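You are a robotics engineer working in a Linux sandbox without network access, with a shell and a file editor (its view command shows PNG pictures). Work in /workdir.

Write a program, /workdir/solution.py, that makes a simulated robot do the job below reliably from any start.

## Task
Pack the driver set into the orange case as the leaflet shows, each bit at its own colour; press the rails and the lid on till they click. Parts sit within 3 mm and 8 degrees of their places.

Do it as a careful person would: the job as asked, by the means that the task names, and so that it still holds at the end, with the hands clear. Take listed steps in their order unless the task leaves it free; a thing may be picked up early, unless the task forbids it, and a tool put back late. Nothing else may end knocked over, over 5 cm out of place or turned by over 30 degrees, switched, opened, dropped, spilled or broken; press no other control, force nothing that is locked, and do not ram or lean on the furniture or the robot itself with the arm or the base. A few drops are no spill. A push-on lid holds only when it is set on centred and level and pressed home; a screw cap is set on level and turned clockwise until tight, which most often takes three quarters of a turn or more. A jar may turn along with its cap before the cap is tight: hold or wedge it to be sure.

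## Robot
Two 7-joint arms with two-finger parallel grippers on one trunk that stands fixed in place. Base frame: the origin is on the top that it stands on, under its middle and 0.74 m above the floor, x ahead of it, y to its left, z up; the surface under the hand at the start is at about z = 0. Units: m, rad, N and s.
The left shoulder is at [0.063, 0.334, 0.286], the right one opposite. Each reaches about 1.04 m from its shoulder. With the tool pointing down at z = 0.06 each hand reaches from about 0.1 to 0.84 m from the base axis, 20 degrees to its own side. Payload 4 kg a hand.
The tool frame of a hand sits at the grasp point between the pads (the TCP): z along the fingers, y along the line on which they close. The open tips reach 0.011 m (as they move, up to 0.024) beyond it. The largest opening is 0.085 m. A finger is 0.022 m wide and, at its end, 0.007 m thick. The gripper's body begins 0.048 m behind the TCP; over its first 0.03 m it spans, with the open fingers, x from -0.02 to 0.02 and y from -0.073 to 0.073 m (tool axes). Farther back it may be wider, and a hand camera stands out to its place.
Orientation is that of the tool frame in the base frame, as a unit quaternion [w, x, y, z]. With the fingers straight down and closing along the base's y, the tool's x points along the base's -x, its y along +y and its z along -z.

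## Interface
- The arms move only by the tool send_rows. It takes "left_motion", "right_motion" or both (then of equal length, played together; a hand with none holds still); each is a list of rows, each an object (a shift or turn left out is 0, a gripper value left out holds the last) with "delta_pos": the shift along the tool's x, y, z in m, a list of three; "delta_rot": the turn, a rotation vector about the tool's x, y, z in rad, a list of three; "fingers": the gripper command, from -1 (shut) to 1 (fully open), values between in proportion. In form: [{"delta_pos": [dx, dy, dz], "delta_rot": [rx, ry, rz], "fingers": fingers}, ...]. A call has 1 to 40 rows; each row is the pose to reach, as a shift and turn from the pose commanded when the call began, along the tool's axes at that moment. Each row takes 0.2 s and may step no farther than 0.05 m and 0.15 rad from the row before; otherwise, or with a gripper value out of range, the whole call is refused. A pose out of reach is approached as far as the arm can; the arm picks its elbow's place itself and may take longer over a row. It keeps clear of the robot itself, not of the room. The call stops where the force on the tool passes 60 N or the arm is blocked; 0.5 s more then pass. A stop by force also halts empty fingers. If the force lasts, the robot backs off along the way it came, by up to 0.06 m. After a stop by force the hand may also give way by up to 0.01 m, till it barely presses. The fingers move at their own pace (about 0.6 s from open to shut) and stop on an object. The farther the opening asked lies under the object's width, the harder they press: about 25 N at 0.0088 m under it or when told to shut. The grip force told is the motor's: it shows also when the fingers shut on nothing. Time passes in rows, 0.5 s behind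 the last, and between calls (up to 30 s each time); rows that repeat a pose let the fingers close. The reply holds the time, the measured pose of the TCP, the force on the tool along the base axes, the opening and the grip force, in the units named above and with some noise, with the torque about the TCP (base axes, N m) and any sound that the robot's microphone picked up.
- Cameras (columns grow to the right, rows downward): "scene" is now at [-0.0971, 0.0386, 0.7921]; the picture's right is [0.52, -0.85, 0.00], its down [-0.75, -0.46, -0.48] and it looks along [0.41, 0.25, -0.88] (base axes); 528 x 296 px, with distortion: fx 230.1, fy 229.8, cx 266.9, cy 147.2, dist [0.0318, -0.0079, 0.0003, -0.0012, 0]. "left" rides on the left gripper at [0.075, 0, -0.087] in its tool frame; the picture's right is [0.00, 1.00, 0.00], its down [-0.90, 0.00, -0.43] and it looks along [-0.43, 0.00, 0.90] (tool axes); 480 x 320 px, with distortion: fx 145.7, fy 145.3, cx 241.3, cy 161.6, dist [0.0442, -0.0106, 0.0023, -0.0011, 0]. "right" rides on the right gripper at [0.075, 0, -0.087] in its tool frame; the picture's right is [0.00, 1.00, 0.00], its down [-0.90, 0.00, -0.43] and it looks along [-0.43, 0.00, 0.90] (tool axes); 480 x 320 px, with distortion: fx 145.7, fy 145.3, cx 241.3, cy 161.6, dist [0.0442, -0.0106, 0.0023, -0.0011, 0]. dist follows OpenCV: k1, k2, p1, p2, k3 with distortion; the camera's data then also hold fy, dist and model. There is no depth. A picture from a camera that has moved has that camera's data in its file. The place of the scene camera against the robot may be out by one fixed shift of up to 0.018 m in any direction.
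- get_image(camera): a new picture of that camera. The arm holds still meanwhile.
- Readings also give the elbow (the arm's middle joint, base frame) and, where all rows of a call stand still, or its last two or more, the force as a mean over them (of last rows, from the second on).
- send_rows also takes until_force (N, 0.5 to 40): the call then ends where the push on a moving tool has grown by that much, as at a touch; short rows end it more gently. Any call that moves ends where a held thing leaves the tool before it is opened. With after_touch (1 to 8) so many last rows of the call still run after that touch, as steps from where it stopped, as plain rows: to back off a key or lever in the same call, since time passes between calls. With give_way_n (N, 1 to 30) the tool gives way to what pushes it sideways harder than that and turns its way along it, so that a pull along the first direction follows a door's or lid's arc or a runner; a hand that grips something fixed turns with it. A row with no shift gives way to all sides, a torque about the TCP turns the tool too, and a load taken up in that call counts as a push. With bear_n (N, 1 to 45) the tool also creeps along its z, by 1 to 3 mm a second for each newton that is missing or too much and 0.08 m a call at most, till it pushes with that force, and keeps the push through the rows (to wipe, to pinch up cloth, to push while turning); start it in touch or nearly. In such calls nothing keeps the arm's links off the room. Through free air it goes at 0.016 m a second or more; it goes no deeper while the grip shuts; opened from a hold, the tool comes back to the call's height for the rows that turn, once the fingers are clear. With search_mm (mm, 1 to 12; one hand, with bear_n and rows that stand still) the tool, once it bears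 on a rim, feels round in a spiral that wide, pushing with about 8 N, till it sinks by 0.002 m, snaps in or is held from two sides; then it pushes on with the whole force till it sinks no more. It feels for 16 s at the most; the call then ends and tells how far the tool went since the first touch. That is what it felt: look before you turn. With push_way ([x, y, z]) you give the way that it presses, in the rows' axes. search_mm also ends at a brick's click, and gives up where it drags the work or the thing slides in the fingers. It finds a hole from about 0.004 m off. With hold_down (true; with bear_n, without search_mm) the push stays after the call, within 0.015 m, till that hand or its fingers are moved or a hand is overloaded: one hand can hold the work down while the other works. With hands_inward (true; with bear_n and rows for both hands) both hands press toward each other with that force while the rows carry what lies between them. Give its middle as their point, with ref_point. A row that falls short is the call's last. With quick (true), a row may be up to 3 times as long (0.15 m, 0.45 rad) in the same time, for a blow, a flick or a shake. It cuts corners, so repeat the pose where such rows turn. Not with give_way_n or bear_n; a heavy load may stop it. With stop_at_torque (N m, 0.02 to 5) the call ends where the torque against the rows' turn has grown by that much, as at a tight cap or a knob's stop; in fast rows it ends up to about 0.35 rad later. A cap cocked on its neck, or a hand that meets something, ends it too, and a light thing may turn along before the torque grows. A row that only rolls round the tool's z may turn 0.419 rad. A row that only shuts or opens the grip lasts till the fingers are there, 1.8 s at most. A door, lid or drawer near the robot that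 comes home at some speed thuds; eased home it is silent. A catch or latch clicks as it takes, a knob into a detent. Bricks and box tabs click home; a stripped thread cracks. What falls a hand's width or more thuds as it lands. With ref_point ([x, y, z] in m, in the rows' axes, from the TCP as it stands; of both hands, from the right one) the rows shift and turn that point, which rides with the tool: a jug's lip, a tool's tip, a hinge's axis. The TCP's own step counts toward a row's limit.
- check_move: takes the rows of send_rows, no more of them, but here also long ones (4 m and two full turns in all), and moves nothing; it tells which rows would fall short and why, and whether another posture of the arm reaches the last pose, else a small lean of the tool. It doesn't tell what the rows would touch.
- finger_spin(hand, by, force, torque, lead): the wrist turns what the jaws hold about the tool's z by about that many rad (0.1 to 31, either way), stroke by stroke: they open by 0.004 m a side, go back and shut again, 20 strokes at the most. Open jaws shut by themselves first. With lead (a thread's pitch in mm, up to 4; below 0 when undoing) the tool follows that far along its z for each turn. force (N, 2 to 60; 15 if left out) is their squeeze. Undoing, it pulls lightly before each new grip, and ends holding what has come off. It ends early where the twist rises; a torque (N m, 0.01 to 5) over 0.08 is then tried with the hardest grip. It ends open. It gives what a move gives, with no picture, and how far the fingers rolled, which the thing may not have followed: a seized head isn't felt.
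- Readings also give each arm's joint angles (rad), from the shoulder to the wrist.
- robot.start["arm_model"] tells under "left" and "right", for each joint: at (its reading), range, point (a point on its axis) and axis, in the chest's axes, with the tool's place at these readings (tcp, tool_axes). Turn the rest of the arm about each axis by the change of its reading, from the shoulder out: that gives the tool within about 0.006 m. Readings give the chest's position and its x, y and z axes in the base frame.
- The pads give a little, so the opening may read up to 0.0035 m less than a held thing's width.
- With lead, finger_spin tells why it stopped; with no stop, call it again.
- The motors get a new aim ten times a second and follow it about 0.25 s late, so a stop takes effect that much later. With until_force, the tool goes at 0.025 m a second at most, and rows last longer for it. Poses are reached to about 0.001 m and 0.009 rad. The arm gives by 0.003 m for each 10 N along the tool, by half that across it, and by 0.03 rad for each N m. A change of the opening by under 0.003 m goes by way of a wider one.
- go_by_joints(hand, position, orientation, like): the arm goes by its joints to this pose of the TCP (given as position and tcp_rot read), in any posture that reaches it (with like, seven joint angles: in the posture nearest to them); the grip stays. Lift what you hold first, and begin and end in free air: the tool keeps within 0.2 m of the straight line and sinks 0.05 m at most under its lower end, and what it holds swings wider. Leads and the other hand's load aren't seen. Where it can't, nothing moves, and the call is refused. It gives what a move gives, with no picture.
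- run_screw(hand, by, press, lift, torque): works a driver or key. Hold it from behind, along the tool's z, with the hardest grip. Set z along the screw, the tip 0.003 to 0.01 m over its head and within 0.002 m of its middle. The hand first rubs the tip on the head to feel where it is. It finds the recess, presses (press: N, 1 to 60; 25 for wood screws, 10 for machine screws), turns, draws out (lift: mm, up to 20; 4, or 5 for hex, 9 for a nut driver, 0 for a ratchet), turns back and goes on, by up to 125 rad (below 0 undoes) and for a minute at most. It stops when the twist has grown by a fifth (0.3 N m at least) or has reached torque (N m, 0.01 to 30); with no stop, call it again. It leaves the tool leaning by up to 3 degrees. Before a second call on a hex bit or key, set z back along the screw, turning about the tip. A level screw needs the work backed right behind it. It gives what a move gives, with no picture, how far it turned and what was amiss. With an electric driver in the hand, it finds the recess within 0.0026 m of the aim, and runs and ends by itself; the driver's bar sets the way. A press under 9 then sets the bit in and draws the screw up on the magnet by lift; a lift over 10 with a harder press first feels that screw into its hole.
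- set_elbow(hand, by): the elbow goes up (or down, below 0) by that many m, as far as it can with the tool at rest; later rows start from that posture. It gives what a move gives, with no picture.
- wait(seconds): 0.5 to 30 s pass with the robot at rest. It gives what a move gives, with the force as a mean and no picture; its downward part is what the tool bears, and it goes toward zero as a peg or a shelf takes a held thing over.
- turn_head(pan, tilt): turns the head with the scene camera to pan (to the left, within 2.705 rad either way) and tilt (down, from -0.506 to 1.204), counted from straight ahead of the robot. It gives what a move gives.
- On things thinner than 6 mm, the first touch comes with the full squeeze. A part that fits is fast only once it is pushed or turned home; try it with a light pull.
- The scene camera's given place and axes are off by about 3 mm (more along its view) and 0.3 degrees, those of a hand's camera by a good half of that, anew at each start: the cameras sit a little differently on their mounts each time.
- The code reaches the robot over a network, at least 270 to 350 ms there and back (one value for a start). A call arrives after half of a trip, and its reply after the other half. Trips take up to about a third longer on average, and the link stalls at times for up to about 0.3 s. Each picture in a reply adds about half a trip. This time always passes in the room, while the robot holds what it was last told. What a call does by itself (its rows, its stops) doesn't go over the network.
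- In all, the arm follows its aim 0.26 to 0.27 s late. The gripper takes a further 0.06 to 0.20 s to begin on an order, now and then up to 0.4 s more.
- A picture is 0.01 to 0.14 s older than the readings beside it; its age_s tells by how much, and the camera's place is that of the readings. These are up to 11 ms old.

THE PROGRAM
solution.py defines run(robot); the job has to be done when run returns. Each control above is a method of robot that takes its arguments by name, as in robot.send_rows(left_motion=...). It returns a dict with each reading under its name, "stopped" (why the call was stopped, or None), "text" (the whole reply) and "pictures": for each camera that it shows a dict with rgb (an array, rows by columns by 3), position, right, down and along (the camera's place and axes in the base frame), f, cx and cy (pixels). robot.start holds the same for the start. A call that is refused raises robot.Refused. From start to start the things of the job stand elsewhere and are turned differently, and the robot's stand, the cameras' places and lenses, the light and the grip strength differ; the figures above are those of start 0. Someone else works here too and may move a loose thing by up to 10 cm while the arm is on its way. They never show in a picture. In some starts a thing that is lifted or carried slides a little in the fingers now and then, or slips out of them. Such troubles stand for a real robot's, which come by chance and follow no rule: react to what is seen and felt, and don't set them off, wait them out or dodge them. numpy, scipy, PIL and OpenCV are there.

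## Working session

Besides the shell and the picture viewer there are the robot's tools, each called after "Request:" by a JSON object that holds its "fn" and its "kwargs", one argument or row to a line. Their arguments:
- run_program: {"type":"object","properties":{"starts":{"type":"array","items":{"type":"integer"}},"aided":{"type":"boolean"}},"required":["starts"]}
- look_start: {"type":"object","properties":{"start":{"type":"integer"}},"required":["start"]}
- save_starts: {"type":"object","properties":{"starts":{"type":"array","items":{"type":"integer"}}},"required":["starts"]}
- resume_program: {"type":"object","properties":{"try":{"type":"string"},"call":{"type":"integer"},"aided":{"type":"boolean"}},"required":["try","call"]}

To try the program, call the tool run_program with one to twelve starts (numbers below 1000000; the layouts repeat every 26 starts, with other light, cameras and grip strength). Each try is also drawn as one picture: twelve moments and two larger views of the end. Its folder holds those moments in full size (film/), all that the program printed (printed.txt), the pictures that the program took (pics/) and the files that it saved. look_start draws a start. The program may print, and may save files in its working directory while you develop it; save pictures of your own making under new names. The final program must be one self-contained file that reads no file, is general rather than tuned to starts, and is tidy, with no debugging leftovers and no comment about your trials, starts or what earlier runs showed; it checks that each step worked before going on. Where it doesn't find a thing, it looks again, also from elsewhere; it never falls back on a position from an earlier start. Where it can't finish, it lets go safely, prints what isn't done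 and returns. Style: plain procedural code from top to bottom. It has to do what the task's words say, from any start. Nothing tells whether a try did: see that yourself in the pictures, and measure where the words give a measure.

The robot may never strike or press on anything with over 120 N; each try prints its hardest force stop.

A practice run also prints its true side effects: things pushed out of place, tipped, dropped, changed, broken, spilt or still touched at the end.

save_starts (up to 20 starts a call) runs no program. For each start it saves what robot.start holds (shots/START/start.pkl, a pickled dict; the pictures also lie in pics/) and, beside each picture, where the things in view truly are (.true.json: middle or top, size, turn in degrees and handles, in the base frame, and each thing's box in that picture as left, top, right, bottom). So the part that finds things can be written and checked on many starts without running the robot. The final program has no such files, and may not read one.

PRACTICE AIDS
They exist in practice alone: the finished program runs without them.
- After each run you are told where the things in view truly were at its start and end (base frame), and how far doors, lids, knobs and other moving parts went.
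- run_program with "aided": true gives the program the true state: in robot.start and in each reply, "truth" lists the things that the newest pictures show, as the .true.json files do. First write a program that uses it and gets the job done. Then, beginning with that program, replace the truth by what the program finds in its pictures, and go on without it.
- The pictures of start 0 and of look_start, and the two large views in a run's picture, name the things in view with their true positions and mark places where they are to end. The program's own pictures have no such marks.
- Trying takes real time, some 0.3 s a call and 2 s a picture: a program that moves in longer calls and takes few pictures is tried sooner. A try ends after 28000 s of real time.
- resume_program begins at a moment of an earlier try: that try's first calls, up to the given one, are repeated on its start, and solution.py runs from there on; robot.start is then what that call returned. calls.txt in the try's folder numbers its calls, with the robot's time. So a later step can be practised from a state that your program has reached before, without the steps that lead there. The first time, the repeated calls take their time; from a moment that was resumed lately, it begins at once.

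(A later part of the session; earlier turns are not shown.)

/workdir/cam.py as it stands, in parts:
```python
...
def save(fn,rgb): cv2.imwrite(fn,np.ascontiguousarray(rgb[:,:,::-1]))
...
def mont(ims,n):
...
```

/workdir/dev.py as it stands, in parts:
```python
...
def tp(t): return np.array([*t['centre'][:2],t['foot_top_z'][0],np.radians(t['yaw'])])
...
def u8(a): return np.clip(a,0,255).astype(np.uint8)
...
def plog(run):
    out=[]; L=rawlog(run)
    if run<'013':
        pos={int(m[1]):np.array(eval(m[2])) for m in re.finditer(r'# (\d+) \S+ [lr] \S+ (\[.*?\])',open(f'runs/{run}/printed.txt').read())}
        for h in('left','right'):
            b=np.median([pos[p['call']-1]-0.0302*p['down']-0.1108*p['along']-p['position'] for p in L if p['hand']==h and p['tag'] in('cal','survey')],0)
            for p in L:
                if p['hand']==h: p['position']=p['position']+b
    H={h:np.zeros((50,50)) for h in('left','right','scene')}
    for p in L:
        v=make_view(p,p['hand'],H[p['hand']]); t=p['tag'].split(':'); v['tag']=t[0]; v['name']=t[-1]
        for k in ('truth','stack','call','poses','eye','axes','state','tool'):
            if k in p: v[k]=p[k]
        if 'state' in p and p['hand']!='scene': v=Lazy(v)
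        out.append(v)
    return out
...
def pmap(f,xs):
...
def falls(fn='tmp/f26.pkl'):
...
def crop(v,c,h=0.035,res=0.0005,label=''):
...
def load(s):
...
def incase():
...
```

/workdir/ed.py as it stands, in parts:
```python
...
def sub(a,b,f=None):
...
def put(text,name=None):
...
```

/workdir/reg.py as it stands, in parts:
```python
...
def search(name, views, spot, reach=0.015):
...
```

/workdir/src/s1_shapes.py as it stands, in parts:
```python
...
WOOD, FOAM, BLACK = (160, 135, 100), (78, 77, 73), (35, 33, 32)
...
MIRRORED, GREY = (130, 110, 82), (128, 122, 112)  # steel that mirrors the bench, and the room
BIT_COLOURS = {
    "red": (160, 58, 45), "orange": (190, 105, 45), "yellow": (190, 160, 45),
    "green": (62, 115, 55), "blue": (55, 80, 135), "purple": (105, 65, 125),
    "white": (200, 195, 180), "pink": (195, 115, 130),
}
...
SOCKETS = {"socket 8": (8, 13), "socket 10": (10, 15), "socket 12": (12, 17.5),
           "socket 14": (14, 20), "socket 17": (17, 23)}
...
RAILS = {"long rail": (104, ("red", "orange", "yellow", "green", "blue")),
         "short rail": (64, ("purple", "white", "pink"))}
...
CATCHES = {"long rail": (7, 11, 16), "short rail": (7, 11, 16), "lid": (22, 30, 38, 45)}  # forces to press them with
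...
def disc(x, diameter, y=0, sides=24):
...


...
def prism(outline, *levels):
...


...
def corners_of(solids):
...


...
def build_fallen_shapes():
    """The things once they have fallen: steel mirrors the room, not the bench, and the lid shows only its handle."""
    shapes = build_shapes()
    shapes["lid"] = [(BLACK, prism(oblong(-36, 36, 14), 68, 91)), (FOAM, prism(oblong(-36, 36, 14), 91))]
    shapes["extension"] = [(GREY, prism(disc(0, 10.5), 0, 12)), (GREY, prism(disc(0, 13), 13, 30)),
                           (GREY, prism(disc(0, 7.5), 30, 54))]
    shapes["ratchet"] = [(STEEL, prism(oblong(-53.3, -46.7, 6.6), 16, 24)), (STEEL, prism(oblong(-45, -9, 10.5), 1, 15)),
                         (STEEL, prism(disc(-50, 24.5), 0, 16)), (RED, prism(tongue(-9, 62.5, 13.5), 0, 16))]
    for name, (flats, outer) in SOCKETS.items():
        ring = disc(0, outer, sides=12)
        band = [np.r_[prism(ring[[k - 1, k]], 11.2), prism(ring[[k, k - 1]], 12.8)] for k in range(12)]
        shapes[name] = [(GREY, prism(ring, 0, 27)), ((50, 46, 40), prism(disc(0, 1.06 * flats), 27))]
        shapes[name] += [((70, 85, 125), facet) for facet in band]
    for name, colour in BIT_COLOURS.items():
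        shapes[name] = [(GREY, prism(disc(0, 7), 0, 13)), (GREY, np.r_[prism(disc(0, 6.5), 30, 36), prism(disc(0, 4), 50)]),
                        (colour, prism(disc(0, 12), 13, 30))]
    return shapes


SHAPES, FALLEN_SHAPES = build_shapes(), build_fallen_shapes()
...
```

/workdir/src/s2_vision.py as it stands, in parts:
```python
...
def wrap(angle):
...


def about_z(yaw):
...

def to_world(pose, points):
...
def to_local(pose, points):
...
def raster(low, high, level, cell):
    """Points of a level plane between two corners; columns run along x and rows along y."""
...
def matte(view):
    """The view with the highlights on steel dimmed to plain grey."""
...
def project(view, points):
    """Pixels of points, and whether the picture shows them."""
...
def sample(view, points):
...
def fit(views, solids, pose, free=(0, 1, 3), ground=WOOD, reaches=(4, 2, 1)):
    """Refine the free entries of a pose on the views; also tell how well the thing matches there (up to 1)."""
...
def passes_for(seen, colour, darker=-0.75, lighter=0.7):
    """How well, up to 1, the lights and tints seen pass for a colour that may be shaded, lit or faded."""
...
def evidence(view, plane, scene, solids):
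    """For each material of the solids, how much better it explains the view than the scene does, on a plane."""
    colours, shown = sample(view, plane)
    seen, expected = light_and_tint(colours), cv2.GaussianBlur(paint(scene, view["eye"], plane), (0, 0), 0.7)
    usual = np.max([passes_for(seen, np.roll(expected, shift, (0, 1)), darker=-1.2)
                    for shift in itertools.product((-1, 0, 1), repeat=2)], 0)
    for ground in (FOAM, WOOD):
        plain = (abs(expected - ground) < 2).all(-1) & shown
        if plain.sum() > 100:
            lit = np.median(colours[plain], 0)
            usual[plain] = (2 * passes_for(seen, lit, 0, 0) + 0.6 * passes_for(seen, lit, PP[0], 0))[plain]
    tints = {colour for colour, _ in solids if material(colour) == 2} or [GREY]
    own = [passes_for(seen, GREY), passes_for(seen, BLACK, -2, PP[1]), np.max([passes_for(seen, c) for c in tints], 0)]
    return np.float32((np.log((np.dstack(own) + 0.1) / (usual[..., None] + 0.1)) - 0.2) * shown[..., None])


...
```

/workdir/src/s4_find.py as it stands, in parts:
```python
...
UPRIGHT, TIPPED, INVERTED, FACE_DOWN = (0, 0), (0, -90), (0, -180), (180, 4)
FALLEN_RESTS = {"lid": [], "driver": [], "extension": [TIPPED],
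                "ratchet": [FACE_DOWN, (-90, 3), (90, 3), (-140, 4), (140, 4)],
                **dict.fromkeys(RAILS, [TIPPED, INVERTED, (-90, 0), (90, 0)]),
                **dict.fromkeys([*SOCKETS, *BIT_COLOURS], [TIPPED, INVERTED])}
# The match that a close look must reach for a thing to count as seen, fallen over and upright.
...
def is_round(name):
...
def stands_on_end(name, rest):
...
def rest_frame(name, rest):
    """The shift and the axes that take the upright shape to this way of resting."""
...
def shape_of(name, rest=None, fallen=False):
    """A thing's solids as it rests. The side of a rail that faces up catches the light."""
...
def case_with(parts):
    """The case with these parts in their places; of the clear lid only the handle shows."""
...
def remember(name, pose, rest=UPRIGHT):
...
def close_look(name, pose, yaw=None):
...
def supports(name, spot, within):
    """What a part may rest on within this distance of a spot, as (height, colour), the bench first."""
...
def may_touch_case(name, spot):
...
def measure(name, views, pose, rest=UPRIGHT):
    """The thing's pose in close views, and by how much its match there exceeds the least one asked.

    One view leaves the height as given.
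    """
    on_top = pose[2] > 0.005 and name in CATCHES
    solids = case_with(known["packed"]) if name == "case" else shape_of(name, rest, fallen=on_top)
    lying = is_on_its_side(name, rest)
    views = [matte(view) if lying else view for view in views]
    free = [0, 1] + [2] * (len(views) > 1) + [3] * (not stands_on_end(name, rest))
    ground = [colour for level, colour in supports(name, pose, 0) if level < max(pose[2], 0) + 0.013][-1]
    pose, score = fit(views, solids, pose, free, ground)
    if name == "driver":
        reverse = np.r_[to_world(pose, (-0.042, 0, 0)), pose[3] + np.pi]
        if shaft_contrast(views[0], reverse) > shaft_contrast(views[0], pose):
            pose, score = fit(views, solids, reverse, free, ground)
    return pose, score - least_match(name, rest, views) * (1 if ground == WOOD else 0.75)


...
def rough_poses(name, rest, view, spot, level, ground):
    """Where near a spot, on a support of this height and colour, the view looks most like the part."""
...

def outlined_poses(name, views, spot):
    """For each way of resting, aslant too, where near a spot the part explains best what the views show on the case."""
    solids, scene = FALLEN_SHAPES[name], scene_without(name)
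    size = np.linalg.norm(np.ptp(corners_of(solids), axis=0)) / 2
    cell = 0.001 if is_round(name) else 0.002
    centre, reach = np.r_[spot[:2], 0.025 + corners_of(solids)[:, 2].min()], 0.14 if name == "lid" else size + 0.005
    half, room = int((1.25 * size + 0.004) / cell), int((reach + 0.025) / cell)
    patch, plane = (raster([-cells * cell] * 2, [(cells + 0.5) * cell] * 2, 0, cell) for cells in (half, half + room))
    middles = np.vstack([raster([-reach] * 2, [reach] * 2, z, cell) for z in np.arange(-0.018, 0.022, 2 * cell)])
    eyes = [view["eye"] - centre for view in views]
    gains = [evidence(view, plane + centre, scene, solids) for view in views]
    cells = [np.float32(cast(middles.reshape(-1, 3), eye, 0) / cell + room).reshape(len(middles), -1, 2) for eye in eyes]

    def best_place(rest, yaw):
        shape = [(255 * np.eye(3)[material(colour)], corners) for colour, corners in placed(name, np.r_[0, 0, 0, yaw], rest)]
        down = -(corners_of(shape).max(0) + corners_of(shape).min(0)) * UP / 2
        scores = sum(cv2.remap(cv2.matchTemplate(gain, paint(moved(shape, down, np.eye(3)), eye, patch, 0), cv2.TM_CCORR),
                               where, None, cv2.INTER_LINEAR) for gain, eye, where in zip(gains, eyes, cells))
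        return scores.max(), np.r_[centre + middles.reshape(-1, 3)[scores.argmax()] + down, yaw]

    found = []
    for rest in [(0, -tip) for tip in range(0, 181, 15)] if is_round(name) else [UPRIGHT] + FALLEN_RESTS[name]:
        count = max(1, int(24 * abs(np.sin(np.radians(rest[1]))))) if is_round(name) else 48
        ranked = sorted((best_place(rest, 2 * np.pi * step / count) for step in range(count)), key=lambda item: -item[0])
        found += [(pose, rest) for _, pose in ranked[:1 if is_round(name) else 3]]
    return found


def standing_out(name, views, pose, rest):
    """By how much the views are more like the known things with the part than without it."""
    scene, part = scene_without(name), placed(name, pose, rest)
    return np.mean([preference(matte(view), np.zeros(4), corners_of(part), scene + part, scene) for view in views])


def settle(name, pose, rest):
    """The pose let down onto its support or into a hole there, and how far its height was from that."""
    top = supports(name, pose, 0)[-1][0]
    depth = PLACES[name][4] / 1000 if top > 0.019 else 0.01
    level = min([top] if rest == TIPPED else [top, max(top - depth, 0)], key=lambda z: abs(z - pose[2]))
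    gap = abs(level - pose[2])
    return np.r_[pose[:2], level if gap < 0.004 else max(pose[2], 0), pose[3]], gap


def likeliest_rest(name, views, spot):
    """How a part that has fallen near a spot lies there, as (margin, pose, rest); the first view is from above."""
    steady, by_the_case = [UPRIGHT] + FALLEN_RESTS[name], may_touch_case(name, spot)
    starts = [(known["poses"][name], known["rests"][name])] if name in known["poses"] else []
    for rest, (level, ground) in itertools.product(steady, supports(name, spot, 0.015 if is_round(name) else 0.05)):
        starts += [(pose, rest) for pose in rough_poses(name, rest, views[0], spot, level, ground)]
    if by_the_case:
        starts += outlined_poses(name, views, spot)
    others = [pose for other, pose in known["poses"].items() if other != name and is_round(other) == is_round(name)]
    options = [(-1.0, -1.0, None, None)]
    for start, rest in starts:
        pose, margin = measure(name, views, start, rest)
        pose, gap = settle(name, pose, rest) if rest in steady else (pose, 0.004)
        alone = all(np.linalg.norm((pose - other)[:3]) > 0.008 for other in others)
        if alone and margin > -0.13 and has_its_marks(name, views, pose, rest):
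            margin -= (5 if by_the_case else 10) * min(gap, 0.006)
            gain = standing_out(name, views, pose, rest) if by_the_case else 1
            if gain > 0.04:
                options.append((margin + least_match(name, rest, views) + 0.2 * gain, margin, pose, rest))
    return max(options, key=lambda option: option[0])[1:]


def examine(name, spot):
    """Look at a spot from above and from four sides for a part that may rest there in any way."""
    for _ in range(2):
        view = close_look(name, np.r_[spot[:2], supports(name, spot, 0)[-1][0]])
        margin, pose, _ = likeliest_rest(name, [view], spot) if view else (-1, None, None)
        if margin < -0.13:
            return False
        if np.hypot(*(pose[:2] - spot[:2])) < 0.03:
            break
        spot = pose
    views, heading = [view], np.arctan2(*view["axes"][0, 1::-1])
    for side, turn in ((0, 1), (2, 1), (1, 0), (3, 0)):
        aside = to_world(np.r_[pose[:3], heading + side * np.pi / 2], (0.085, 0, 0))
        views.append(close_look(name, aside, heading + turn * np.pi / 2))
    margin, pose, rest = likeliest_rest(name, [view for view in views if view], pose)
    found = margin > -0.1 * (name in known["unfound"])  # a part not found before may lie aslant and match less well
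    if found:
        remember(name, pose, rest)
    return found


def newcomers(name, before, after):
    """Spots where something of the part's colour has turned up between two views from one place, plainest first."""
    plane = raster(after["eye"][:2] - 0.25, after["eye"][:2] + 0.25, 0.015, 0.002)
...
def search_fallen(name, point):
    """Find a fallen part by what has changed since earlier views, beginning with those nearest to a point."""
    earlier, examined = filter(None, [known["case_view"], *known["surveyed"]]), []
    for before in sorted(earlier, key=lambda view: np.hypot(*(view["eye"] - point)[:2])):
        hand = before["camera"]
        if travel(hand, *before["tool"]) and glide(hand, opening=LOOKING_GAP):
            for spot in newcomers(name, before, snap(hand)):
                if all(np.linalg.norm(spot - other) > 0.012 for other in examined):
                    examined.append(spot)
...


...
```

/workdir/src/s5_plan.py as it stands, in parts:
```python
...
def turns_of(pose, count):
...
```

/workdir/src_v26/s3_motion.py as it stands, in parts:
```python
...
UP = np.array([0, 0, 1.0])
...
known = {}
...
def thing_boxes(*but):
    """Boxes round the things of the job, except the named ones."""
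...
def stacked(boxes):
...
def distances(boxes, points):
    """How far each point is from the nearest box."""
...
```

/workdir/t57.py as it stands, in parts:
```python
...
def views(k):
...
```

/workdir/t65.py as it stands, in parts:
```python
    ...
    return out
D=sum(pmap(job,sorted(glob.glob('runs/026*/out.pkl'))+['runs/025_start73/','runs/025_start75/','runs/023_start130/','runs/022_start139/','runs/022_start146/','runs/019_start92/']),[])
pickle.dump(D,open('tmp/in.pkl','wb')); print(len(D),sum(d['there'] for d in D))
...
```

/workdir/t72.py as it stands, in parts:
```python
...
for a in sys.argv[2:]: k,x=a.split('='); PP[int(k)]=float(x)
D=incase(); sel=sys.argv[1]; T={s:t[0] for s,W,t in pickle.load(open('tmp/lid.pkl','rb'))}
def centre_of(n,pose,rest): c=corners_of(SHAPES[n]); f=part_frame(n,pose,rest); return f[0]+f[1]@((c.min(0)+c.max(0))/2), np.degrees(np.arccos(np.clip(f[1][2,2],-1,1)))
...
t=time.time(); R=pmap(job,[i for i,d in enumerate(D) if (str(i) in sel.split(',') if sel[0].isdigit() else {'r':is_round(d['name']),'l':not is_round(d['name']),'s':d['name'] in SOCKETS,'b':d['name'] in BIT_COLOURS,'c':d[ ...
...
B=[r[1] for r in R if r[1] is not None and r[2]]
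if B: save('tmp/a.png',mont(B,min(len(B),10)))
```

```bash
cd /workdir && export OMP_NUM_THREADS=1; python - <<'EOF'
from ed import *
sub('PP[0]','-1.5'); sub('PP[1]','0.4')
sub('''    centre, reach = np.r_[spot[:2], 0.025 + corners_of(solids)[:, 2].min()], 0.14 if name == "lid" else size + 0.005
''','''    centre, reach = np.r_[spot[:2], 0.025], size + 0.005
''')
sub('''        down = -(corners_of(shape).max(0) + corners_of(shape).min(0)) * UP / 2
''','''        down = -corners_of(shape).max(0) * UP / 2
''')
sub('''def standing_out(''','''def darkest_poses(name, views, spot):
    """Where near a spot a black bar, a rail or the lid's handle, fills the free space that is darkest in all views."""
    bar, boxes = FALLEN_SHAPES[name][0][1], stacked(thing_boxes(name))
    reach = 0.16 if name == "lid" else 0.12
    feet = np.array([raster(spot[:2] - reach, spot[:2] + reach, z, 0.002) for z in np.arange(0, 0.07, 0.005)])
    darkness = 0
    for view in views:
        colours, shown = sample(view, np.vstack(feet) + bar.min(0) * UP)
        black = np.interp(colours.max(-1), (25, 45, 110, 140), (1, 0, 0, -1))
        darkness = darkness + shown * np.where(np.ptp(colours, axis=-1) < 20, black, -1)
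    free = [distances(boxes, row + bar.min(0) * UP) > 0.002 for row in np.vstack(feet)]
    layers = np.float32(np.where(free, np.maximum(darkness, -1), -1)).reshape(feet.shape[:3])
    patch, found = raster([-0.056] * 2, [0.057] * 2, 0, 0.002), []
    for yaw, level in itertools.product(np.arange(0, np.pi, 0.12), range(len(feet) - 4)):
        inside = (abs(patch @ about_z(yaw)) < bar.max(0)).all(-1)
        scores = cv2.filter2D(layers[level:level + 5].sum(0), -1, inside / inside.sum())
        found.append((scores.max(), np.r_[feet[level].reshape(-1, 3)[scores.argmax()] + 0.003 * UP, yaw]))
    best = [pose for _, pose in sorted(found, key=lambda item: -item[0])]
    if name == "lid":
        return [(pose + 0.003 * np.r_[UP, 0], UPRIGHT) for pose in best[:16]]
    return [(turned, rest) for pose in best[:4] for turned in turns_of(pose, 2) for rest in FALLEN_RESTS[name][1:]]


def standing_out(''')
sub('starts += outlined_poses(name, views, spot)','starts += (darkest_poses if name in CATCHES else outlined_poses)(name, views, spot)')
EOF
python t72.py c 2>&1 | cut -c1-900 | tail -8; cat > t73.py <<'EOF'
from dev import *
D=incase()
def job(i):
    d=D[i]; load(d['state']); n=d['name']; known['poses'].pop(n,None); t=d['t']; V=d['views']
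    r=darkest_poses(n,V,d['spot']); p=r[0][0]; q,m,rest=max(((*measure(n,V,*x),x[1]) for x in r),key=lambda x:x[1])
    return '%d %s %d m%.2f %s t%d'%(i,np.int32(1000*(p[:3]-tp(t)[:3])),np.degrees(wrap(2*(p[3]-np.radians(t['yaw'])))/2),m,rest,t['tilt'])
print(' | '.join(pmap(job,[i for i,d in enumerate(D) if d['name'] in RAILS and d['there']])))
EOF
python t73.py
```

```text
33 lid m-0.03 e1,20 t0/9 8s
bad 1 of 19 135
24 [116 118  53] 26 m-0.10 (0, -180) t0 | 49 [ 80 -19  28] -60 m-0.11 (0, -180) t90 | 50 [ 116 -120   28] 88 m-0.12 (90, 0) t90 | 51 [120 -35  33] -8 m-0.08 (-90, 0) t0 | 70 [-120 -120   33] -65 m-0.28 (0, -180) t0 | 71 [112 -73  13] -28 m-0.11 (90, 0) t0 | 96 [62 68 13] 32 m-0.12 (-90, 0) t0
```

```bash
cd /workdir && export OMP_NUM_THREADS=1; python - <<'EOF'
from ed import *
sub('''    others = [pose for other, pose in known["poses"].items() if other != name and is_round(other) == is_round(name)]
''','''    others = [pose for other, pose in known["poses"].items()
              if other != name and (is_round(other) and is_round(name) or {other, name} == set(RAILS))]
''')
from dev import *
D=incase(); ims=[]
for i in (49,50,51):
    d=D[i]; print('range' in d['views'][0],end=' ')
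    for v in d['views']: a=crop(v,d['spot'],0.08,0.0008); ims.append(a); print(int(np.percentile(a.max(-1)[70:130,70:130],4)),end=' ')
save('tmp/a.png',mont(ims,5))
EOF
```

```text
True 61 53 24 62 30 True 51 40 36 41 43 True 19 4 5 25 26 
```

View /workdir/tmp/a.png

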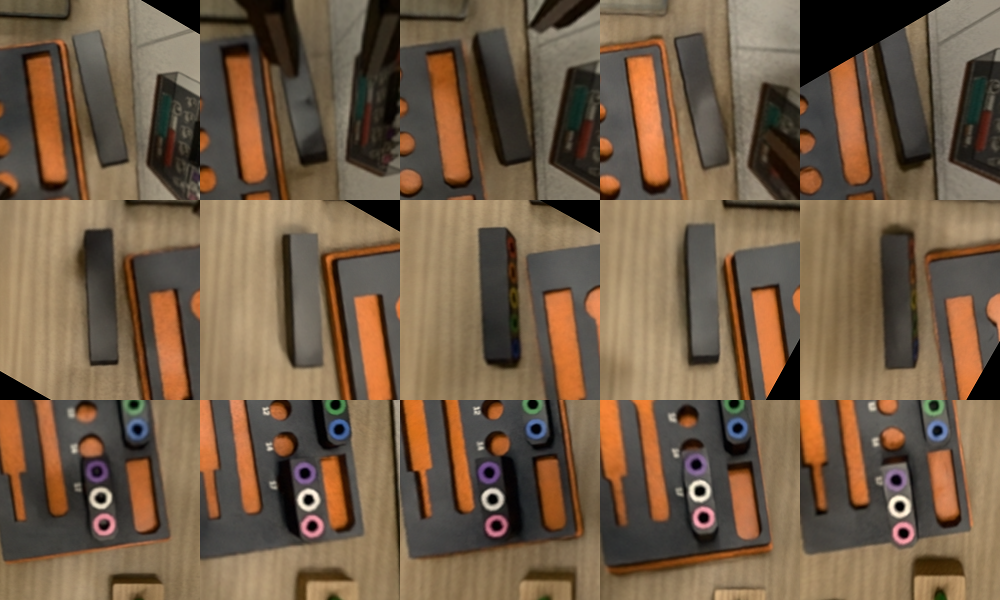

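```bash
cd /workdir && export OMP_NUM_THREADS=1; python - <<'EOF'
from ed import *
put('''
def handle_poses(views, spot):
    """Poses of the lid near a spot at which its handle fills the space that is darkest in all views."""
    feet = np.array([raster(spot[:2] - 0.16, spot[:2] + 0.16, z, 0.002) for z in np.arange(0.006, 0.08, 0.005)])
    darkness = 0
    for view in views:
        colours, shown = sample(view, np.vstack(feet) + 0.063 * UP)
        black = np.interp(colours.max(-1), (25, 45, 110, 140), (1, 0, 0, -1))
        darkness = darkness + shown * np.where(np.ptp(colours, axis=-1) < 20, black, -1)
    layers = np.float32(np.maximum(darkness, -1)).reshape(feet.shape[:3])
    patch, found = raster([-0.04] * 2, [0.041] * 2, 0, 0.002), []
    for yaw, level in itertools.product(np.arange(0, np.pi, 0.12), range(len(feet) - 4)):
        handle = (abs(patch @ about_z(yaw)) < SHAPES["lid"][-1][1].max(0)).all(-1)
        scores = cv2.filter2D(layers[level:level + 5].sum(0), -1, handle / handle.sum())
        found.append((scores.max(), np.r_[feet[level].reshape(-1, 3)[scores.argmax()], yaw]))
    return [(pose, UPRIGHT) for _, pose in sorted(found, key=lambda item: -item[0])[:16]]
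''',name='darkest_poses')
sub('starts += (darkest_poses if name in CATCHES else outlined_poses)(name, views, spot)','starts += handle_poses(views, spot) if name == "lid" else outlined_poses(name, views, spot)')
sub('''    return np.float32((np.log((np.dstack(own)''','''    if solids[0][0] == BLACK:  # black plastic in the light looks just like the foam
        usual, own[:2] = np.minimum(usual, 0.85), [passes_for(seen, FOAM, -2, 0.5)] * 2
    return np.float32((np.log((np.dstack(own)''')
EOF
sed -i 's/darkest_poses/outlined_poses/; s/p=r\[0\]\[0\]; q,m,rest=/p,m,rest=/' t73.py; python t73.py; python t72.py c 2>&1 | cut -c1-900 | tail -8; cat t36.py | head -20
```

```text
24 [49 56  6] -6 m0.14 (90, 0) t0 | 49 [48 34 33] 33 m-0.28 (90, 0) t90 | 50 [0 0 0] 0 m0.24 (-90, 0) t90 | 51 [0 0 1] 0 m0.40 (0, 0) t0 | 70 [0 0 0] 0 m0.28 (0, 0) t0 | 71 [0 0 1] 0 m0.42 (0, 0) t0 | 96 [0 0 1] 0 m0.37 (0, 0) t0

bad 0 of 19 142
from dev import *
F=falls()
ims=[]
for i,k in ((2,1),(26,1),(33,0),(62,0),(64,1),(71,0)):
    f=F[i]; t=f['t']; n=f['name']; use(f); known['case_view']=None; c0=np.array(t['centre'])
    a,b=f['old'][k],f['re'][k]; sp=newcomers(n,a,b); A=u8(a['rgb'])[:200].copy(); B=u8(b['rgb'])[:200].copy()
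    for s in sp: cv2.circle(B,tuple(int(x) for x in project(b,s)[0]),9,(255,0,0))
    cv2.circle(B,tuple(int(x) for x in project(b,c0)[0]),12,(0,255,0)); ims+=[A,B]
save('tmp/a.png',mont(ims,2))
```

```bash
cd /workdir && export OMP_NUM_THREADS=1; python - <<'EOF'
from ed import *
put('''
def examine(name, spot):
    """Look at a spot from above and from four sides for a part that may rest there in any way."""
    for _ in range(2):
        pose = np.r_[spot[:2], supports(name, spot, 0)[-1][0]]
        views = [close_look(name, pose)]
        if views[0] and not may_touch_case(name, spot):
            pose = likeliest_rest(name, views, spot)[1]
        if not views[0] or pose is None:
            return False
        heading = np.arctan2(*views[0]["axes"][0, 1::-1])
        for side, turn in ((0, 1), (2, 1), (1, 0), (3, 0)):
            aside = to_world(np.r_[pose[:3], heading + side * np.pi / 2], (0.085, 0, 0))
            views.append(close_look(name, aside, heading + turn * np.pi / 2))
        margin, pose, rest = likeliest_rest(name, [view for view in views if view], pose)
        if pose is None or np.hypot(*(pose[:2] - spot[:2])) < 0.03:
            break
        spot = pose
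    found = margin > -0.1 * (name in known["unfound"])  # a part not found before may lie aslant and match less well
    if found:
        remember(name, pose, rest)
    return found
''')
from dev import *
for r in sorted(glob.glob('runs/026*')):
    txt=open(r+'/printed.txt').read(); out=[]
    for m in re.finditer(r'DROP (.*?) at',txt):
        k=re.search(r'M new (\[.*\]) (\[[^\[]*\]|False)\n',txt[m.end():])
        if not k or k[2]=='False': continue
        S=np.array(eval(k[1])).reshape(-1,2); c=np.array(eval(k[2])); d=np.linalg.norm(S-c[:2],axis=1)
        if not len(d) or d.argmin()>0 or d.min()>0.012: out.append('%s z%d %s'%(m[1][-9:],1000*c[2],'%d/%d e%d'%(d.argmin(),len(d),1000*d.min()) if len(d) else 'none'))
        else: out.append('.%d'%len(d))
    print(r[-3:],' '.join(out))
EOF
cat t35.py | head; ls -t t*.py | xargs grep -l "likeliest_rest" | head
```

```text
200 red z26 none orange z26 0/1 e245
201 hort rail z32 0/2 e58 ratchet z32 0/2 e58 driver z11 0/6 e15 red z26 0/1 e198 orange z48 0/2 e156 yellow z26 none
202 .1 socket 14 z28 none extension z47 4/6 e121
203 ratchet z32 none yellow z38 none blue z33 none
204 socket 12 z29 none socket 17 z34 none pink z44 none
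205 socket 8 z26 none .1 socket 14 z34 none socket 17 z34 none extension z47 none red z38 none white z45 none
206 ratchet z29 1/4 e2 .1 socket 12 z45 none socket 14 z30 none socket 17 z28 none .3
207 long rail z10 1/5 e22 hort rail z31 0/2 e17 socket 14 z32 none pink z41 none
208 .1 socket 10 z34 0/2 e203 .1 socket 14 z28 none extension z47 0/2 e201 .1 pink z27 none
209 .1 yellow z33 none blue z37 none purple z26 none white z45 none .1
210 ratchet z32 none driver z11 0/3 e13 orange z45 0/1 e238
211 .1 .1 .1
from dev import *
F=falls()
def one(i):
    f=F[i]; t=f['t']; n=f['name']; use(f); known['case_view']=None; g=np.random.default_rng(i); c0=np.array(t['centre'])
    sp=sum([newcomers(n,a,b) for a,b in zip(f['old'],f['re'])],[]); d=[np.hypot(*(s-c0)[:2]) for s in sp]; lim=0.03 if is_round(n) else 0.125 if n=='lid' else 0.065
    spot=sp[np.argmax(np.array(d)<lim)] if d and min(d)<lim else c0+g.normal(0,0.003,3)
    m1,p1,r1=likeliest_rest(n,f['close'][:1],spot)
    if p1 is None: return '%d %s none'%(i,n),n,-1,-1,-1
    m,p,r=likeliest_rest(n,f['close'],p1); c=corners_of(shape_of(n,r)); e=(to_world(p,(c.min(0)+c.max(0))/2)-c0)*1000
    others=[o for o in g.permutation(list(PLACES)) if o!=n and not(o in SOCKETS and n in SOCKETS) and o!='lid' and o not in known['packed'] and (o not in f['close'][0]['truth'] or np.linalg.norm(f['close'][0]['truth'][o]['centre']-c0)>0.1)][:3]
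t72.py
t49.py
t48.py
t45.py
t44.py
t35.py
```

```bash
cd /workdir && export OMP_NUM_THREADS=1; python - <<'EOF'
from ed import *
sub('''    """Find a fallen part by what has changed since earlier views, beginning with those nearest to a point."""
    earlier, examined = filter(None, [known["case_view"], *known["surveyed"]]), []
    for before in sorted(earlier, key=lambda view: np.hypot(*(view["eye"] - point)[:2])):
''','''    """Find a fallen part by what has changed since earlier views: that of the case, then those nearest to a point."""
    earlier, examined = sorted(known["surveyed"], key=lambda view: np.hypot(*(view["eye"] - point)[:2])), []
    for before in filter(None, [known["case_view"], *earlier]):
''')
EOF
cat > t74.py <<'EOF'
from dev import *
F=falls()
def one(i):
    f=F[i]; t=f['t']; n=f['name']; load(f['state']); known['poses'].pop(n,None); g=np.random.default_rng(i); c0=np.array(t['centre']); p=c0+g.normal(0,0.004,3)
    if not may_touch_case(n,p): p=likeliest_rest(n,f['close'][:1],p)[1]
    if p is not None: m,p,r=likeliest_rest(n,f['close'],p)
    if p is None: return '%d %s none t%d %d'%(i,n,t['tilt'],may_touch_case(n,c0))
    c=corners_of(shape_of(n,r)); e=(to_world(p,(c.min(0)+c.max(0))/2)-c0)*1000; tl=np.degrees(np.arccos(rest_frame(n,r)[1][2,2]))
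    return (m<0 or np.linalg.norm(e)>4 or abs(tl-t['tilt'])>20 and n!='driver') and '%d %s m%.2f e%d t%d/%d %d'%(i,n,m,np.linalg.norm(e),tl,t['tilt'],may_touch_case(n,c0))
R=pmap(one,[i for i,f in enumerate(F) if f['t']]); print(len(R),' | '.join(filter(None,R)))
EOF
(python t74.py; python t72.py r) > tmp/o.txt 2>&1 &
sleep 570; cut -c1-1200 tmp/o.txt
```

```text
80 18 green m0.24 e5 t89/90 0 | 19 blue m0.22 e4 t0/0 0 | 21 lid m-0.13 e32 t0/0 0 | 30 yellow m0.11 e6 t0/0 0 | 32 blue m0.17 e4 t0/0 0 | 46 lid m-0.00 e6 t0/11 1 | 80 lid m-0.07 e32 t0/0 0
12 orange m0.20 e4,-4 t150/53 11s | 29 s10 m0.04 e3,-0 t89/90 8s | 36 s12 m0.02 e3,2 t105/123 10s | 48 s17 m0.08 e3,1 t75/90 11s | 54 pink m0.23 e4,-4 t150/38 10s | 57 s8 m-0.02 e11,-1 t180/180 0s | 93 s10 m-0.10 e20,4 t89/54 9s
bad 7 of 72 392
```

```bash
cd /workdir; for i in $(seq 57); do grep -q "^bad\|Error" tmp/o.txt && break; sleep 10; done; cut -c1-1500 tmp/o.txt | tail -n +2
```

```text
12 orange m0.20 e4,-4 t150/53 11s | 29 s10 m0.04 e3,-0 t89/90 8s | 36 s12 m0.02 e3,2 t105/123 10s | 48 s17 m0.08 e3,1 t75/90 11s | 54 pink m0.23 e4,-4 t150/38 10s | 57 s8 m-0.02 e11,-1 t180/180 0s | 93 s10 m-0.10 e20,4 t89/54 9s
bad 7 of 72 392
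```

```bash
cd /workdir && export OMP_NUM_THREADS=1; python - <<'EOF'
from ed import *
sub('''def outlined_poses(name, views, spot):
    """For each way of resting, aslant too, where near a spot the part explains best what the views show on the case."""''','''def outlined_poses(name, rests, views, spot):
    """For each way of resting, where near a spot the part best explains what the known things leave unexplained."""''')
sub('''    for rest in [(0, -tip) for tip in range(0, 181, 15)] if is_round(name) else [UPRIGHT] + FALLEN_RESTS[name]:
''','''    for rest in rests:
''')
sub('''    for rest, (level, ground) in itertools.product(steady, supports(name, spot, 0.015 if is_round(name) else 0.05)):
''','''    under = supports(name, spot, 0.02 if is_round(name) else 0.05)
    for rest, (level, ground) in itertools.product(steady, under):
''')
sub('''    if by_the_case:
        starts += handle_poses(views, spot) if name == "lid" else outlined_poses(name, views, spot)
''','''    if len(views) > 1:
        rests = [(0, -tip) for tip in range(0, 181, 15)] if is_round(name) and len(under) > 1 else steady
        starts += handle_poses(views, spot) if name == "lid" else outlined_poses(name, rests, views, spot)
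''')
EOF
sed -i "s/'%d %s m%.2f e%d t%d\/%d %d'%(i,n,m,np.linalg.norm(e)/'%d %s m%.2f e%s t%d\/%d %d'%(i,n,m,np.int32(e)/" t74.py; python t74.py; python t72.py 57,29
```

```text
80 18 green m0.24 e[-2  4  0] t89/90 0 | 19 blue m0.22 e[0 0 4] t0/0 0 | 21 lid m-0.13 e[ 8 31  0] t0/0 0 | 30 yellow m0.11 e[ 0  0 -6] t0/0 0 | 32 blue m0.17 e[0 0 4] t0/0 0 | 42 yellow m0.14 e[ 0  0 -6] t165/0 0 | 46 lid m-0.00 e[0 6 0] t0/11 1
29 s10 m0.04 e3,-0 t89/90 10s | 57 s8 m-0.02 e11,-1 t180/180 1s
bad 2 of 2 11
```

```bash
cd /workdir && export OMP_NUM_THREADS=1; cat > t75.py <<'EOF'
from dev import *
F=falls(); ims=[]
for i in (19,32,30,42,21,80):
    f=F[i]; t=f['t']; n=f['name']; load(f['state']); known['poses'].pop(n,None); c0=np.array(t['centre'])
    q,m=measure(n,f['close'],tp(t)); print(i,f['run'],n,t['foot_top_z'],len(f['close']),'block' in known['poses'] and np.int32(1000*to_local(known['poses']['block'],c0)),1000*(q-tp(t))[:3],round(m,2),round(standing_out(n,f['close'],q,UPRIGHT),2))
    h=0.18 if n=='lid' else 0.04
    ims+=[crop(v,c0,h,h/60) for v in (f['close']*5)[:5]]
save('tmp/a.png',mont(ims,10))
EOF
python t75.py
```

```text
19 016_start12 blue [0.008, 0.058] 4 [13  0 33] [ 0.29 -0.45  4.36] 0.26 0.76
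32 016_start13 blue [0.018, 0.068] 4 [30  0 43] [-0.33  0.2   5.09] 0.22 0.74
30 016_start13 yellow [0.008, 0.058] 4 [-90   0  33] [ 0.59  0.01 -6.84] 0.17 0.59
42 016_start18 yellow [0.018, 0.068] 4 [-5 19 43] [-0.22  0.38 -3.05] 0.17 0.63
21 016_start12 lid [0.0, 0.091] 4 [469 135  46] [-0.62  0.51  1.87] 0.13 0.43
80 016_start7 lid [0.0, 0.091] 4 [548  88  46] [0.2  0.28 1.63] 0.21 0.44
```

View /workdir/tmp/a.png

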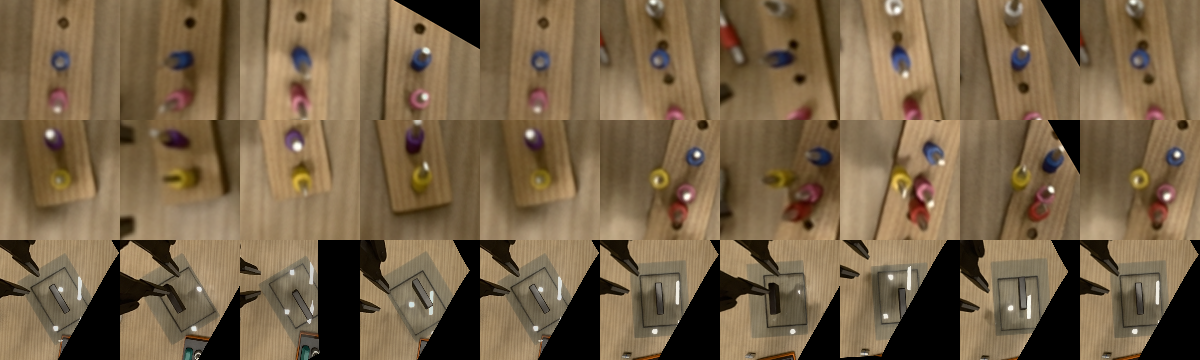

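```bash
cd /workdir && export OMP_NUM_THREADS=1; cat > t75.py <<'EOF'
from dev import *
F=falls(); G=[dict(f,views=f['close']) for f in F if f['t']]+[d for d in incase() if d['there']]; out=[]
for f in G:
    t=f['t']; n=f['name']; load(f['state']); V=f['views']
    if n in BIT_COLOURS and t['tilt']<3:
        g=supports(n,tp(t),0)[-1][1]; out.append(n+' z%d '%(1000*tp(t)[2])+' '.join('%.0f(%.2f)'%(1000*(q[2]-tp(t)[2]),s) for q,s in (fit(V,sh,tp(t),(0,1,2),g) for sh in (SHAPES[n],FALLEN_SHAPES[n],FALLEN_SHAPES[n][2:]))))
print(' | '.join(out))
for i in (21,80):
    f=F[i]; load(f['state']); known['poses'].pop('lid',None); p=tp(f['t']); V=f['close']; print('range' in V[0],[np.int32(1000*(x-p)[:3]).tolist() for x in rough_poses('lid',UPRIGHT,V[0],p,0,WOOD)[::2]+[h[0] for h in handle_poses(V,p)[::6]]])
EOF
python t75.py
```

```text
red z0 -1(0.67) 3(0.65) 3(0.74) | yellow z0 -0(0.47) 6(0.55) 7(0.64) | blue z8 4(0.55) 8(0.59) 8(0.63) | yellow z8 -7(0.46) -1(0.46) 0(0.52) | blue z18 5(0.51) 8(0.58) 9(0.60) | red z18 -1(0.51) 3(0.49) 4(0.58) | yellow z18 -3(0.46) 4(0.48) 5(0.55) | green z8 1(0.52) 5(0.55) 5(0.61) | blue z18 3(0.54) 6(0.60) 6(0.63) | purple z8 3(0.50) 5(0.60) 6(0.61) | yellow z8 -4(0.46) 2(0.48) 3(0.53) | blue z8 3(0.56) 7(0.59) 7(0.63) | white z8 3(0.61) 6(0.56) 5(0.61) | red z18 2(0.60) 6(0.47) 6(0.55) | orange z8 -3(0.62) 3(0.57) 4(0.64) | purple z0 3(0.47) 6(0.57) 6(0.58) | yellow z8 -3(0.44) 3(0.46) 5(0.51) | green z8 2(0.50) 5(0.53) 6(0.58) | white z20 4(0.43) 3(0.39) 4(0.47) | white z20 3(0.46) 3(0.45) 4(0.54) | orange z20 0(0.44) 4(0.45) 4(0.56) | blue z0 3(0.52) 5(0.53) 4(0.61)
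True [[-78, -42, 0], [-20, -12, 0], [7, 29, 0], [88, -122, 6], [84, -128, 16], [80, -130, 16]]
True [[-20, 0, 0], [77, 3, 0], [-88, -10, 0], [0, 0, 6], [0, 0, 11], [74, -150, 20]]
```

```bash
cd /workdir && export OMP_NUM_THREADS=1; cat > t76.py <<'EOF'
from dev import *
F=falls(); G=[dict(f,views=f['close']) for f in F if f['t']]+[d for d in incase() if d['there']]; out=[]; ims=[]
for f in G:
    t=f['t']; n=f['name']; load(f['state']); V=f['views']
    if n in BIT_COLOURS and abs(t['tilt']-90)<2 and len(ims)<21 and (t['centre'][2]>0.02 or len(ims)<9):
        c=np.array(t['centre']); z=c[2]-0.006; g=supports(n,c,0)[-1][1]
        q,s=max((fit([matte(V[0])],shape_of(n,TIPPED),np.r_[c[:2],z,y],(3,),g,(2,1)) for y in np.arange(0,6.28,0.3)),key=lambda r:r[1])
        a=u8(sample(V[0],to_world(q,raster((-0.03,-0.01),(0.0299,0.0099),0.006,0.0002)))[0]).copy()
        for h in (0,13,30,50): x=int((0.025-h/1000+0.03)/0.0002); a[:12,x]=255
        ims.append(a)
save('tmp/a.png',mont(ims,4))
EOF
python t76.py
```

```text
(no output)
```

View /workdir/tmp/a.png

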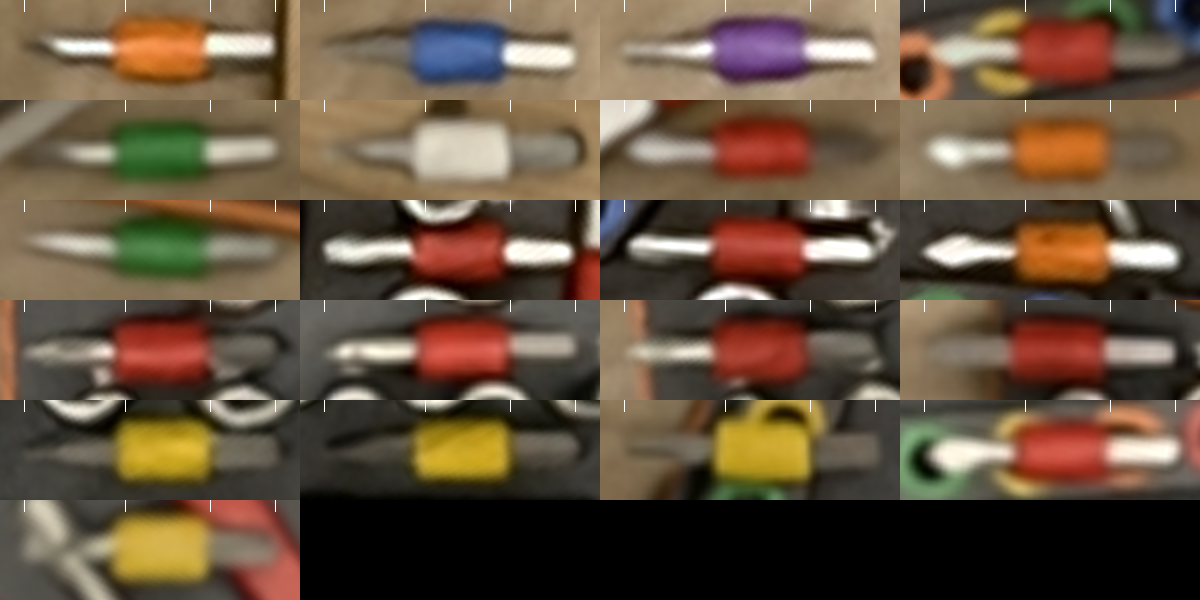

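```bash
cd /workdir && export OMP_NUM_THREADS=1; python - <<'EOF'
from ed import *
sub('''        shapes[name] = [(GREY, prism(disc(0, 7), 0, 13)), (GREY, np.r_[prism(disc(0, 6.5), 30, 36), prism(disc(0, 4), 50)]),
                        (colour, prism(disc(0, 12), 13, 30))]''','''        shapes[name] = [(GREY, prism(disc(0, 6.8), 0, 14)), (GREY, prism(disc(0, 4.8), 32, 50)),
                        (colour, prism(disc(0, 12), 13.5, 32))]''')
sub('''    on_top = pose[2] > 0.005 and name in CATCHES
    solids = case_with(known["packed"]) if name == "case" else shape_of(name, rest, fallen=on_top)
''','''    fallen = pose[2] > 0.005 if name in CATCHES else name in BIT_COLOURS and len(views) > 1
    solids = case_with(known["packed"]) if name == "case" else shape_of(name, rest, fallen)
''')
sub('''    gap = abs(level - pose[2])
''','''    gap = abs(level - pose[2]) * (0.5 if stands_on_end(name, rest) else 1)  # a standing part's height shows less well
''')
sub('''    for yaw, level in itertools.product(np.arange(0, np.pi, 0.12), range(len(feet) - 4)):
        handle = (abs(patch @ about_z(yaw)) < SHAPES["lid"][-1][1].max(0)).all(-1)
        scores = cv2.filter2D(layers[level:level + 5].sum(0), -1, handle / handle.sum())
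        found.append((scores.max(), np.r_[feet[level].reshape(-1, 3)[scores.argmax()], yaw]))
    return [(pose, UPRIGHT) for _, pose in sorted(found, key=lambda item: -item[0])[:16]]
''','''    for yaw in np.arange(0, np.pi, 0.1):
        handle = (abs(patch @ about_z(yaw)) < SHAPES["lid"][-1][1].max(0)).all(-1)
        found.append((np.r_[feet.reshape(-1, 3)[cv2.filter2D(slabs, -1, np.float32(handle)).argmax()], yaw], UPRIGHT))
    return found
''')
sub('''    patch, found = raster([-0.04] * 2''','''    slabs = np.vstack([layers[level:level + 5].sum(0) for level in range(len(layers) - 4)])
    patch, found = raster([-0.04] * 2''')
EOF
python t74.py; python t72.py 20,21,22,23,33,42,55,56,68,69,12,54,41,67,77,98,27,32,63,65
```

```text
80 6 red m0.37 e[0 0 0] t180/0 1 | 19 blue m0.31 e[0 0 0] t180/0 0 | 21 lid m-0.13 e[ 8 31  0] t0/0 0 | 32 blue m0.29 e[0 0 0] t180/0 0 | 44 blue m0.32 e[0 0 0] t180/0 0 | 45 purple m0.30 e[0 0 0] t180/0 0 | 46 lid m-0.00 e[0 6 0] t0/11 1 | 57 blue m0.31 e[0 0 0] t180/0 0 | 58 white m0.28 e[0 0 0] t180/0 0 | 65 red m0.17 e[0 0 0] t180/0 0 | 67 purple m0.28 e[0 0 0] t180/0 0 | 78 green m0.23 e[0 0 0] t180/0 0 | 79 blue m0.29 e[0 0 0] t180/7 0
12 orange m0.19 e3,-1 t119/53 11s | 21 lid m0.42 e7,-1 t0/7 9s | 41 white m0.16 e1,-0 t180/0 10s | 42 lid m0.00 e7,-2 t0/11 10s | 54 pink m0.23 e3,-3 t150/38 11s | 56 lid m0.21 e11,1 t0/8 10s
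bad 6 of 20 114
```

```bash
cd /workdir && export OMP_NUM_THREADS=1; python - <<'EOF'
from ed import *
sub('''    fallen = pose[2] > 0.005 if name in CATCHES else name in BIT_COLOURS and len(views) > 1
''','''    fallen = name in CATCHES and pose[2] > 0.005
''')
sub('''"driver": [], "extension": [TIPPED],''','''"driver": [], **dict.fromkeys(["extension", *BIT_COLOURS], [TIPPED]),''')
sub('''dict.fromkeys([*SOCKETS, *BIT_COLOURS], [TIPPED, INVERTED])''','''dict.fromkeys(SOCKETS, [TIPPED, INVERTED])''')
sub('''    for yaw in np.arange(0, np.pi, 0.1):
        handle = (abs(patch @ about_z(yaw)) < SHAPES["lid"][-1][1].max(0)).all(-1)
        found.append((np.r_[feet.reshape(-1, 3)[cv2.filter2D(slabs, -1, np.float32(handle)).argmax()], yaw], UPRIGHT))
    return found
''','''    for yaw, level in itertools.product(np.arange(0, np.pi, 0.12), range(len(feet) - 4)):
        handle = (abs(patch @ about_z(yaw)) < SHAPES["lid"][-1][1].max(0)).all(-1)
        scores = cv2.filter2D(layers[level:level + 5].sum(0), -1, handle / handle.sum())
        found.append((scores.max(), np.r_[feet[level].reshape(-1, 3)[scores.argmax()], yaw]))
    return [(pose, UPRIGHT) for _, pose in sorted(found, key=lambda item: -item[0])[:16]]
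''')
sub('''    slabs = np.vstack([layers[level:level + 5].sum(0) for level in range(len(layers) - 4)])
''','')
EOF
cat > t75.py <<'EOF'
from dev import *
F=falls(); ims=[]
for i,f in enumerate(F):
    if f['name']!='lid' or not f['t']: continue
    load(f['state']); known['poses'].pop('lid',None); p=tp(f['t']); V=f['close']; g=np.random.default_rng(i); out=[]
    for k in range(6):
        s=to_world(p,np.r_[g.uniform(-1,1,2)*(0.1,0.075),0]); m,q,r=likeliest_rest('lid',V[:1],s); out.append('none' if q is None else '%d(%.2f)'%(1000*np.hypot(*(q-p)[:2]),m))
    H=handle_poses(V,p); print(i,f['t']['tilt'],out,[int(1000*np.hypot(*(h[0]-p)[:2])) for h in H[::4]],[np.int32(np.percentile(crop(v,p[:3]+0.08*UP,0.03,0.001).reshape(-1,3),5,0)).tolist() for v in V[1:3]])
    if i==21: ims=[u8(v['rgb'])[:220] for v in V]; [cv2.circle(a,tuple(int(x) for x in project(v,H[0][0][:3]+0.08*UP)[0]),8,(0,255,0)) for a,v in zip(ims,V)]
save('tmp/a.png',mont(ims,2))
EOF
python t75.py
```

```text
10 0 ['1(0.22)', '0(0.15)', '0(0.15)', '0(0.16)', '1(0.16)', '0(0.18)'] [0, 2, 0, 0] [[15, 10, 3], [28, 21, 8]]
21 0 ['none', 'none', '84(-0.06)', 'none', 'none', '32(-0.08)'] [150, 156, 147, 152] [[26, 17, 6], [50, 41, 32]]
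46 11 ['none', 'none', 'none', '59(0.14)', '60(0.13)', '59(0.14)'] [6, 6, 6, 1] [[22, 10, 5], [31, 23, 17]]
59 0 ['0(0.20)', '1(0.20)', '0(0.20)', '0(0.23)', '0(0.23)', '0(0.20)'] [0, 0, 0, 139] [[25, 19, 7], [0, 0, 0]]
68 0 ['2(0.24)', '2(0.29)', '2(0.24)', '2(0.29)', '2(0.26)', '1(0.12)'] [154, 161, 161, 159] [[29, 27, 21], [42, 41, 37]]
80 0 ['91(-0.06)', '79(0.02)', '79(0.04)', '79(0.01)', '32(-0.00)', '79(-0.06)'] [0, 0, 0, 167] [[22, 15, 5], [0, 0, 0]]
```

View /workdir/tmp/a.png

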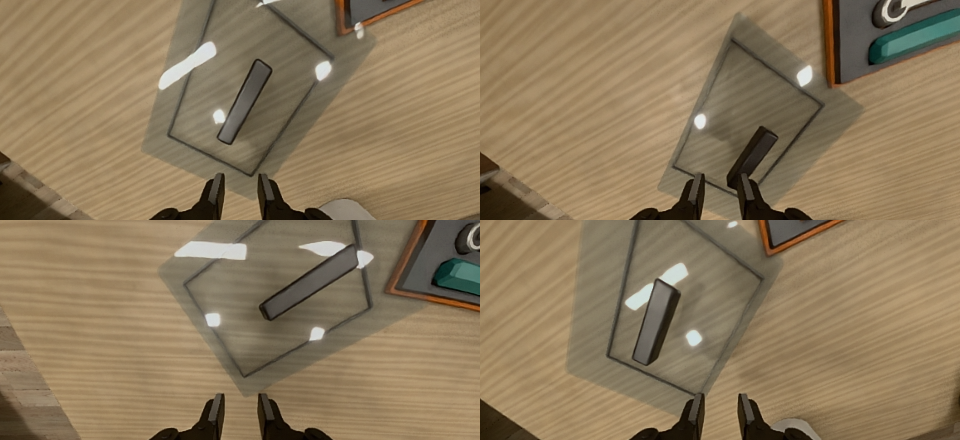

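```bash
cd /workdir && export OMP_NUM_THREADS=1; cat > t75.py <<'EOF'
from dev import *
import dev,inspect as I
F=falls(); T={s:t[0] for s,W,t in pickle.load(open('tmp/lid.pkl','rb'))}
G=[(f['close'],f['t']) for f in F if f['name']=='lid' and f['t']]+[(d['views'],T[int(d['run'][9:])]) for d in incase() if d['name']=='lid']
src=I.getsource(handle_poses)
def job(a):
    grey,un,pt=a; ns=dict(vars(dev)); exec(src.replace('(1, 0, 0, -1)','(1, %f, %f, -1)'%(grey,grey)).replace('shown * np.where(np.ptp(colours, axis=-1) < 20, black, -1)','np.where(shown,np.where(np.ptp(colours, axis=-1) < %d, black, -1),%f)'%(pt,un)),ns); o=[]
    for V,t in G:
        H=ns['handle_poses'](V,V[0]['eye']); o.append(sum(np.hypot(*(h-tp(t))[:2])<0.011 and abs(wrap(2*(h[3]-tp(t)[3])))<0.25 for h,_ in H))
    return a,np.array(o)
for r in pmap(job,[(0,0,20),(0.15,-0.2,24),(0.3,0,24),(0.3,-0.3,24),(0,-0.4,24),(0.15,-0.2,20)]): print(*r)
EOF
python t75.py
```

```text
(0, 0, 20) [12  0  9  5  0  6 11  8  8 10 11  8  8  8 10 10]
(0.15, -0.2, 24) [11  7  9  6  7  7 12  8  8 10 11  8  8  8 10 10]
(0.3, 0, 24) [12  8 10  7  7  7 12  8  9 10 10  8  9  8 10 10]
(0.3, -0.3, 24) [12  8 10  6  8  7 12  8  8  9 10  8  9  8 10 10]
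(0, -0.4, 24) [ 9  6  8  6  6  6 11  8  8  9 11  8  8  8 10 10]
(0.15, -0.2, 20) [12  8  9  6  8  8 12  8  8 10 11  8  9  8 10 10]
```

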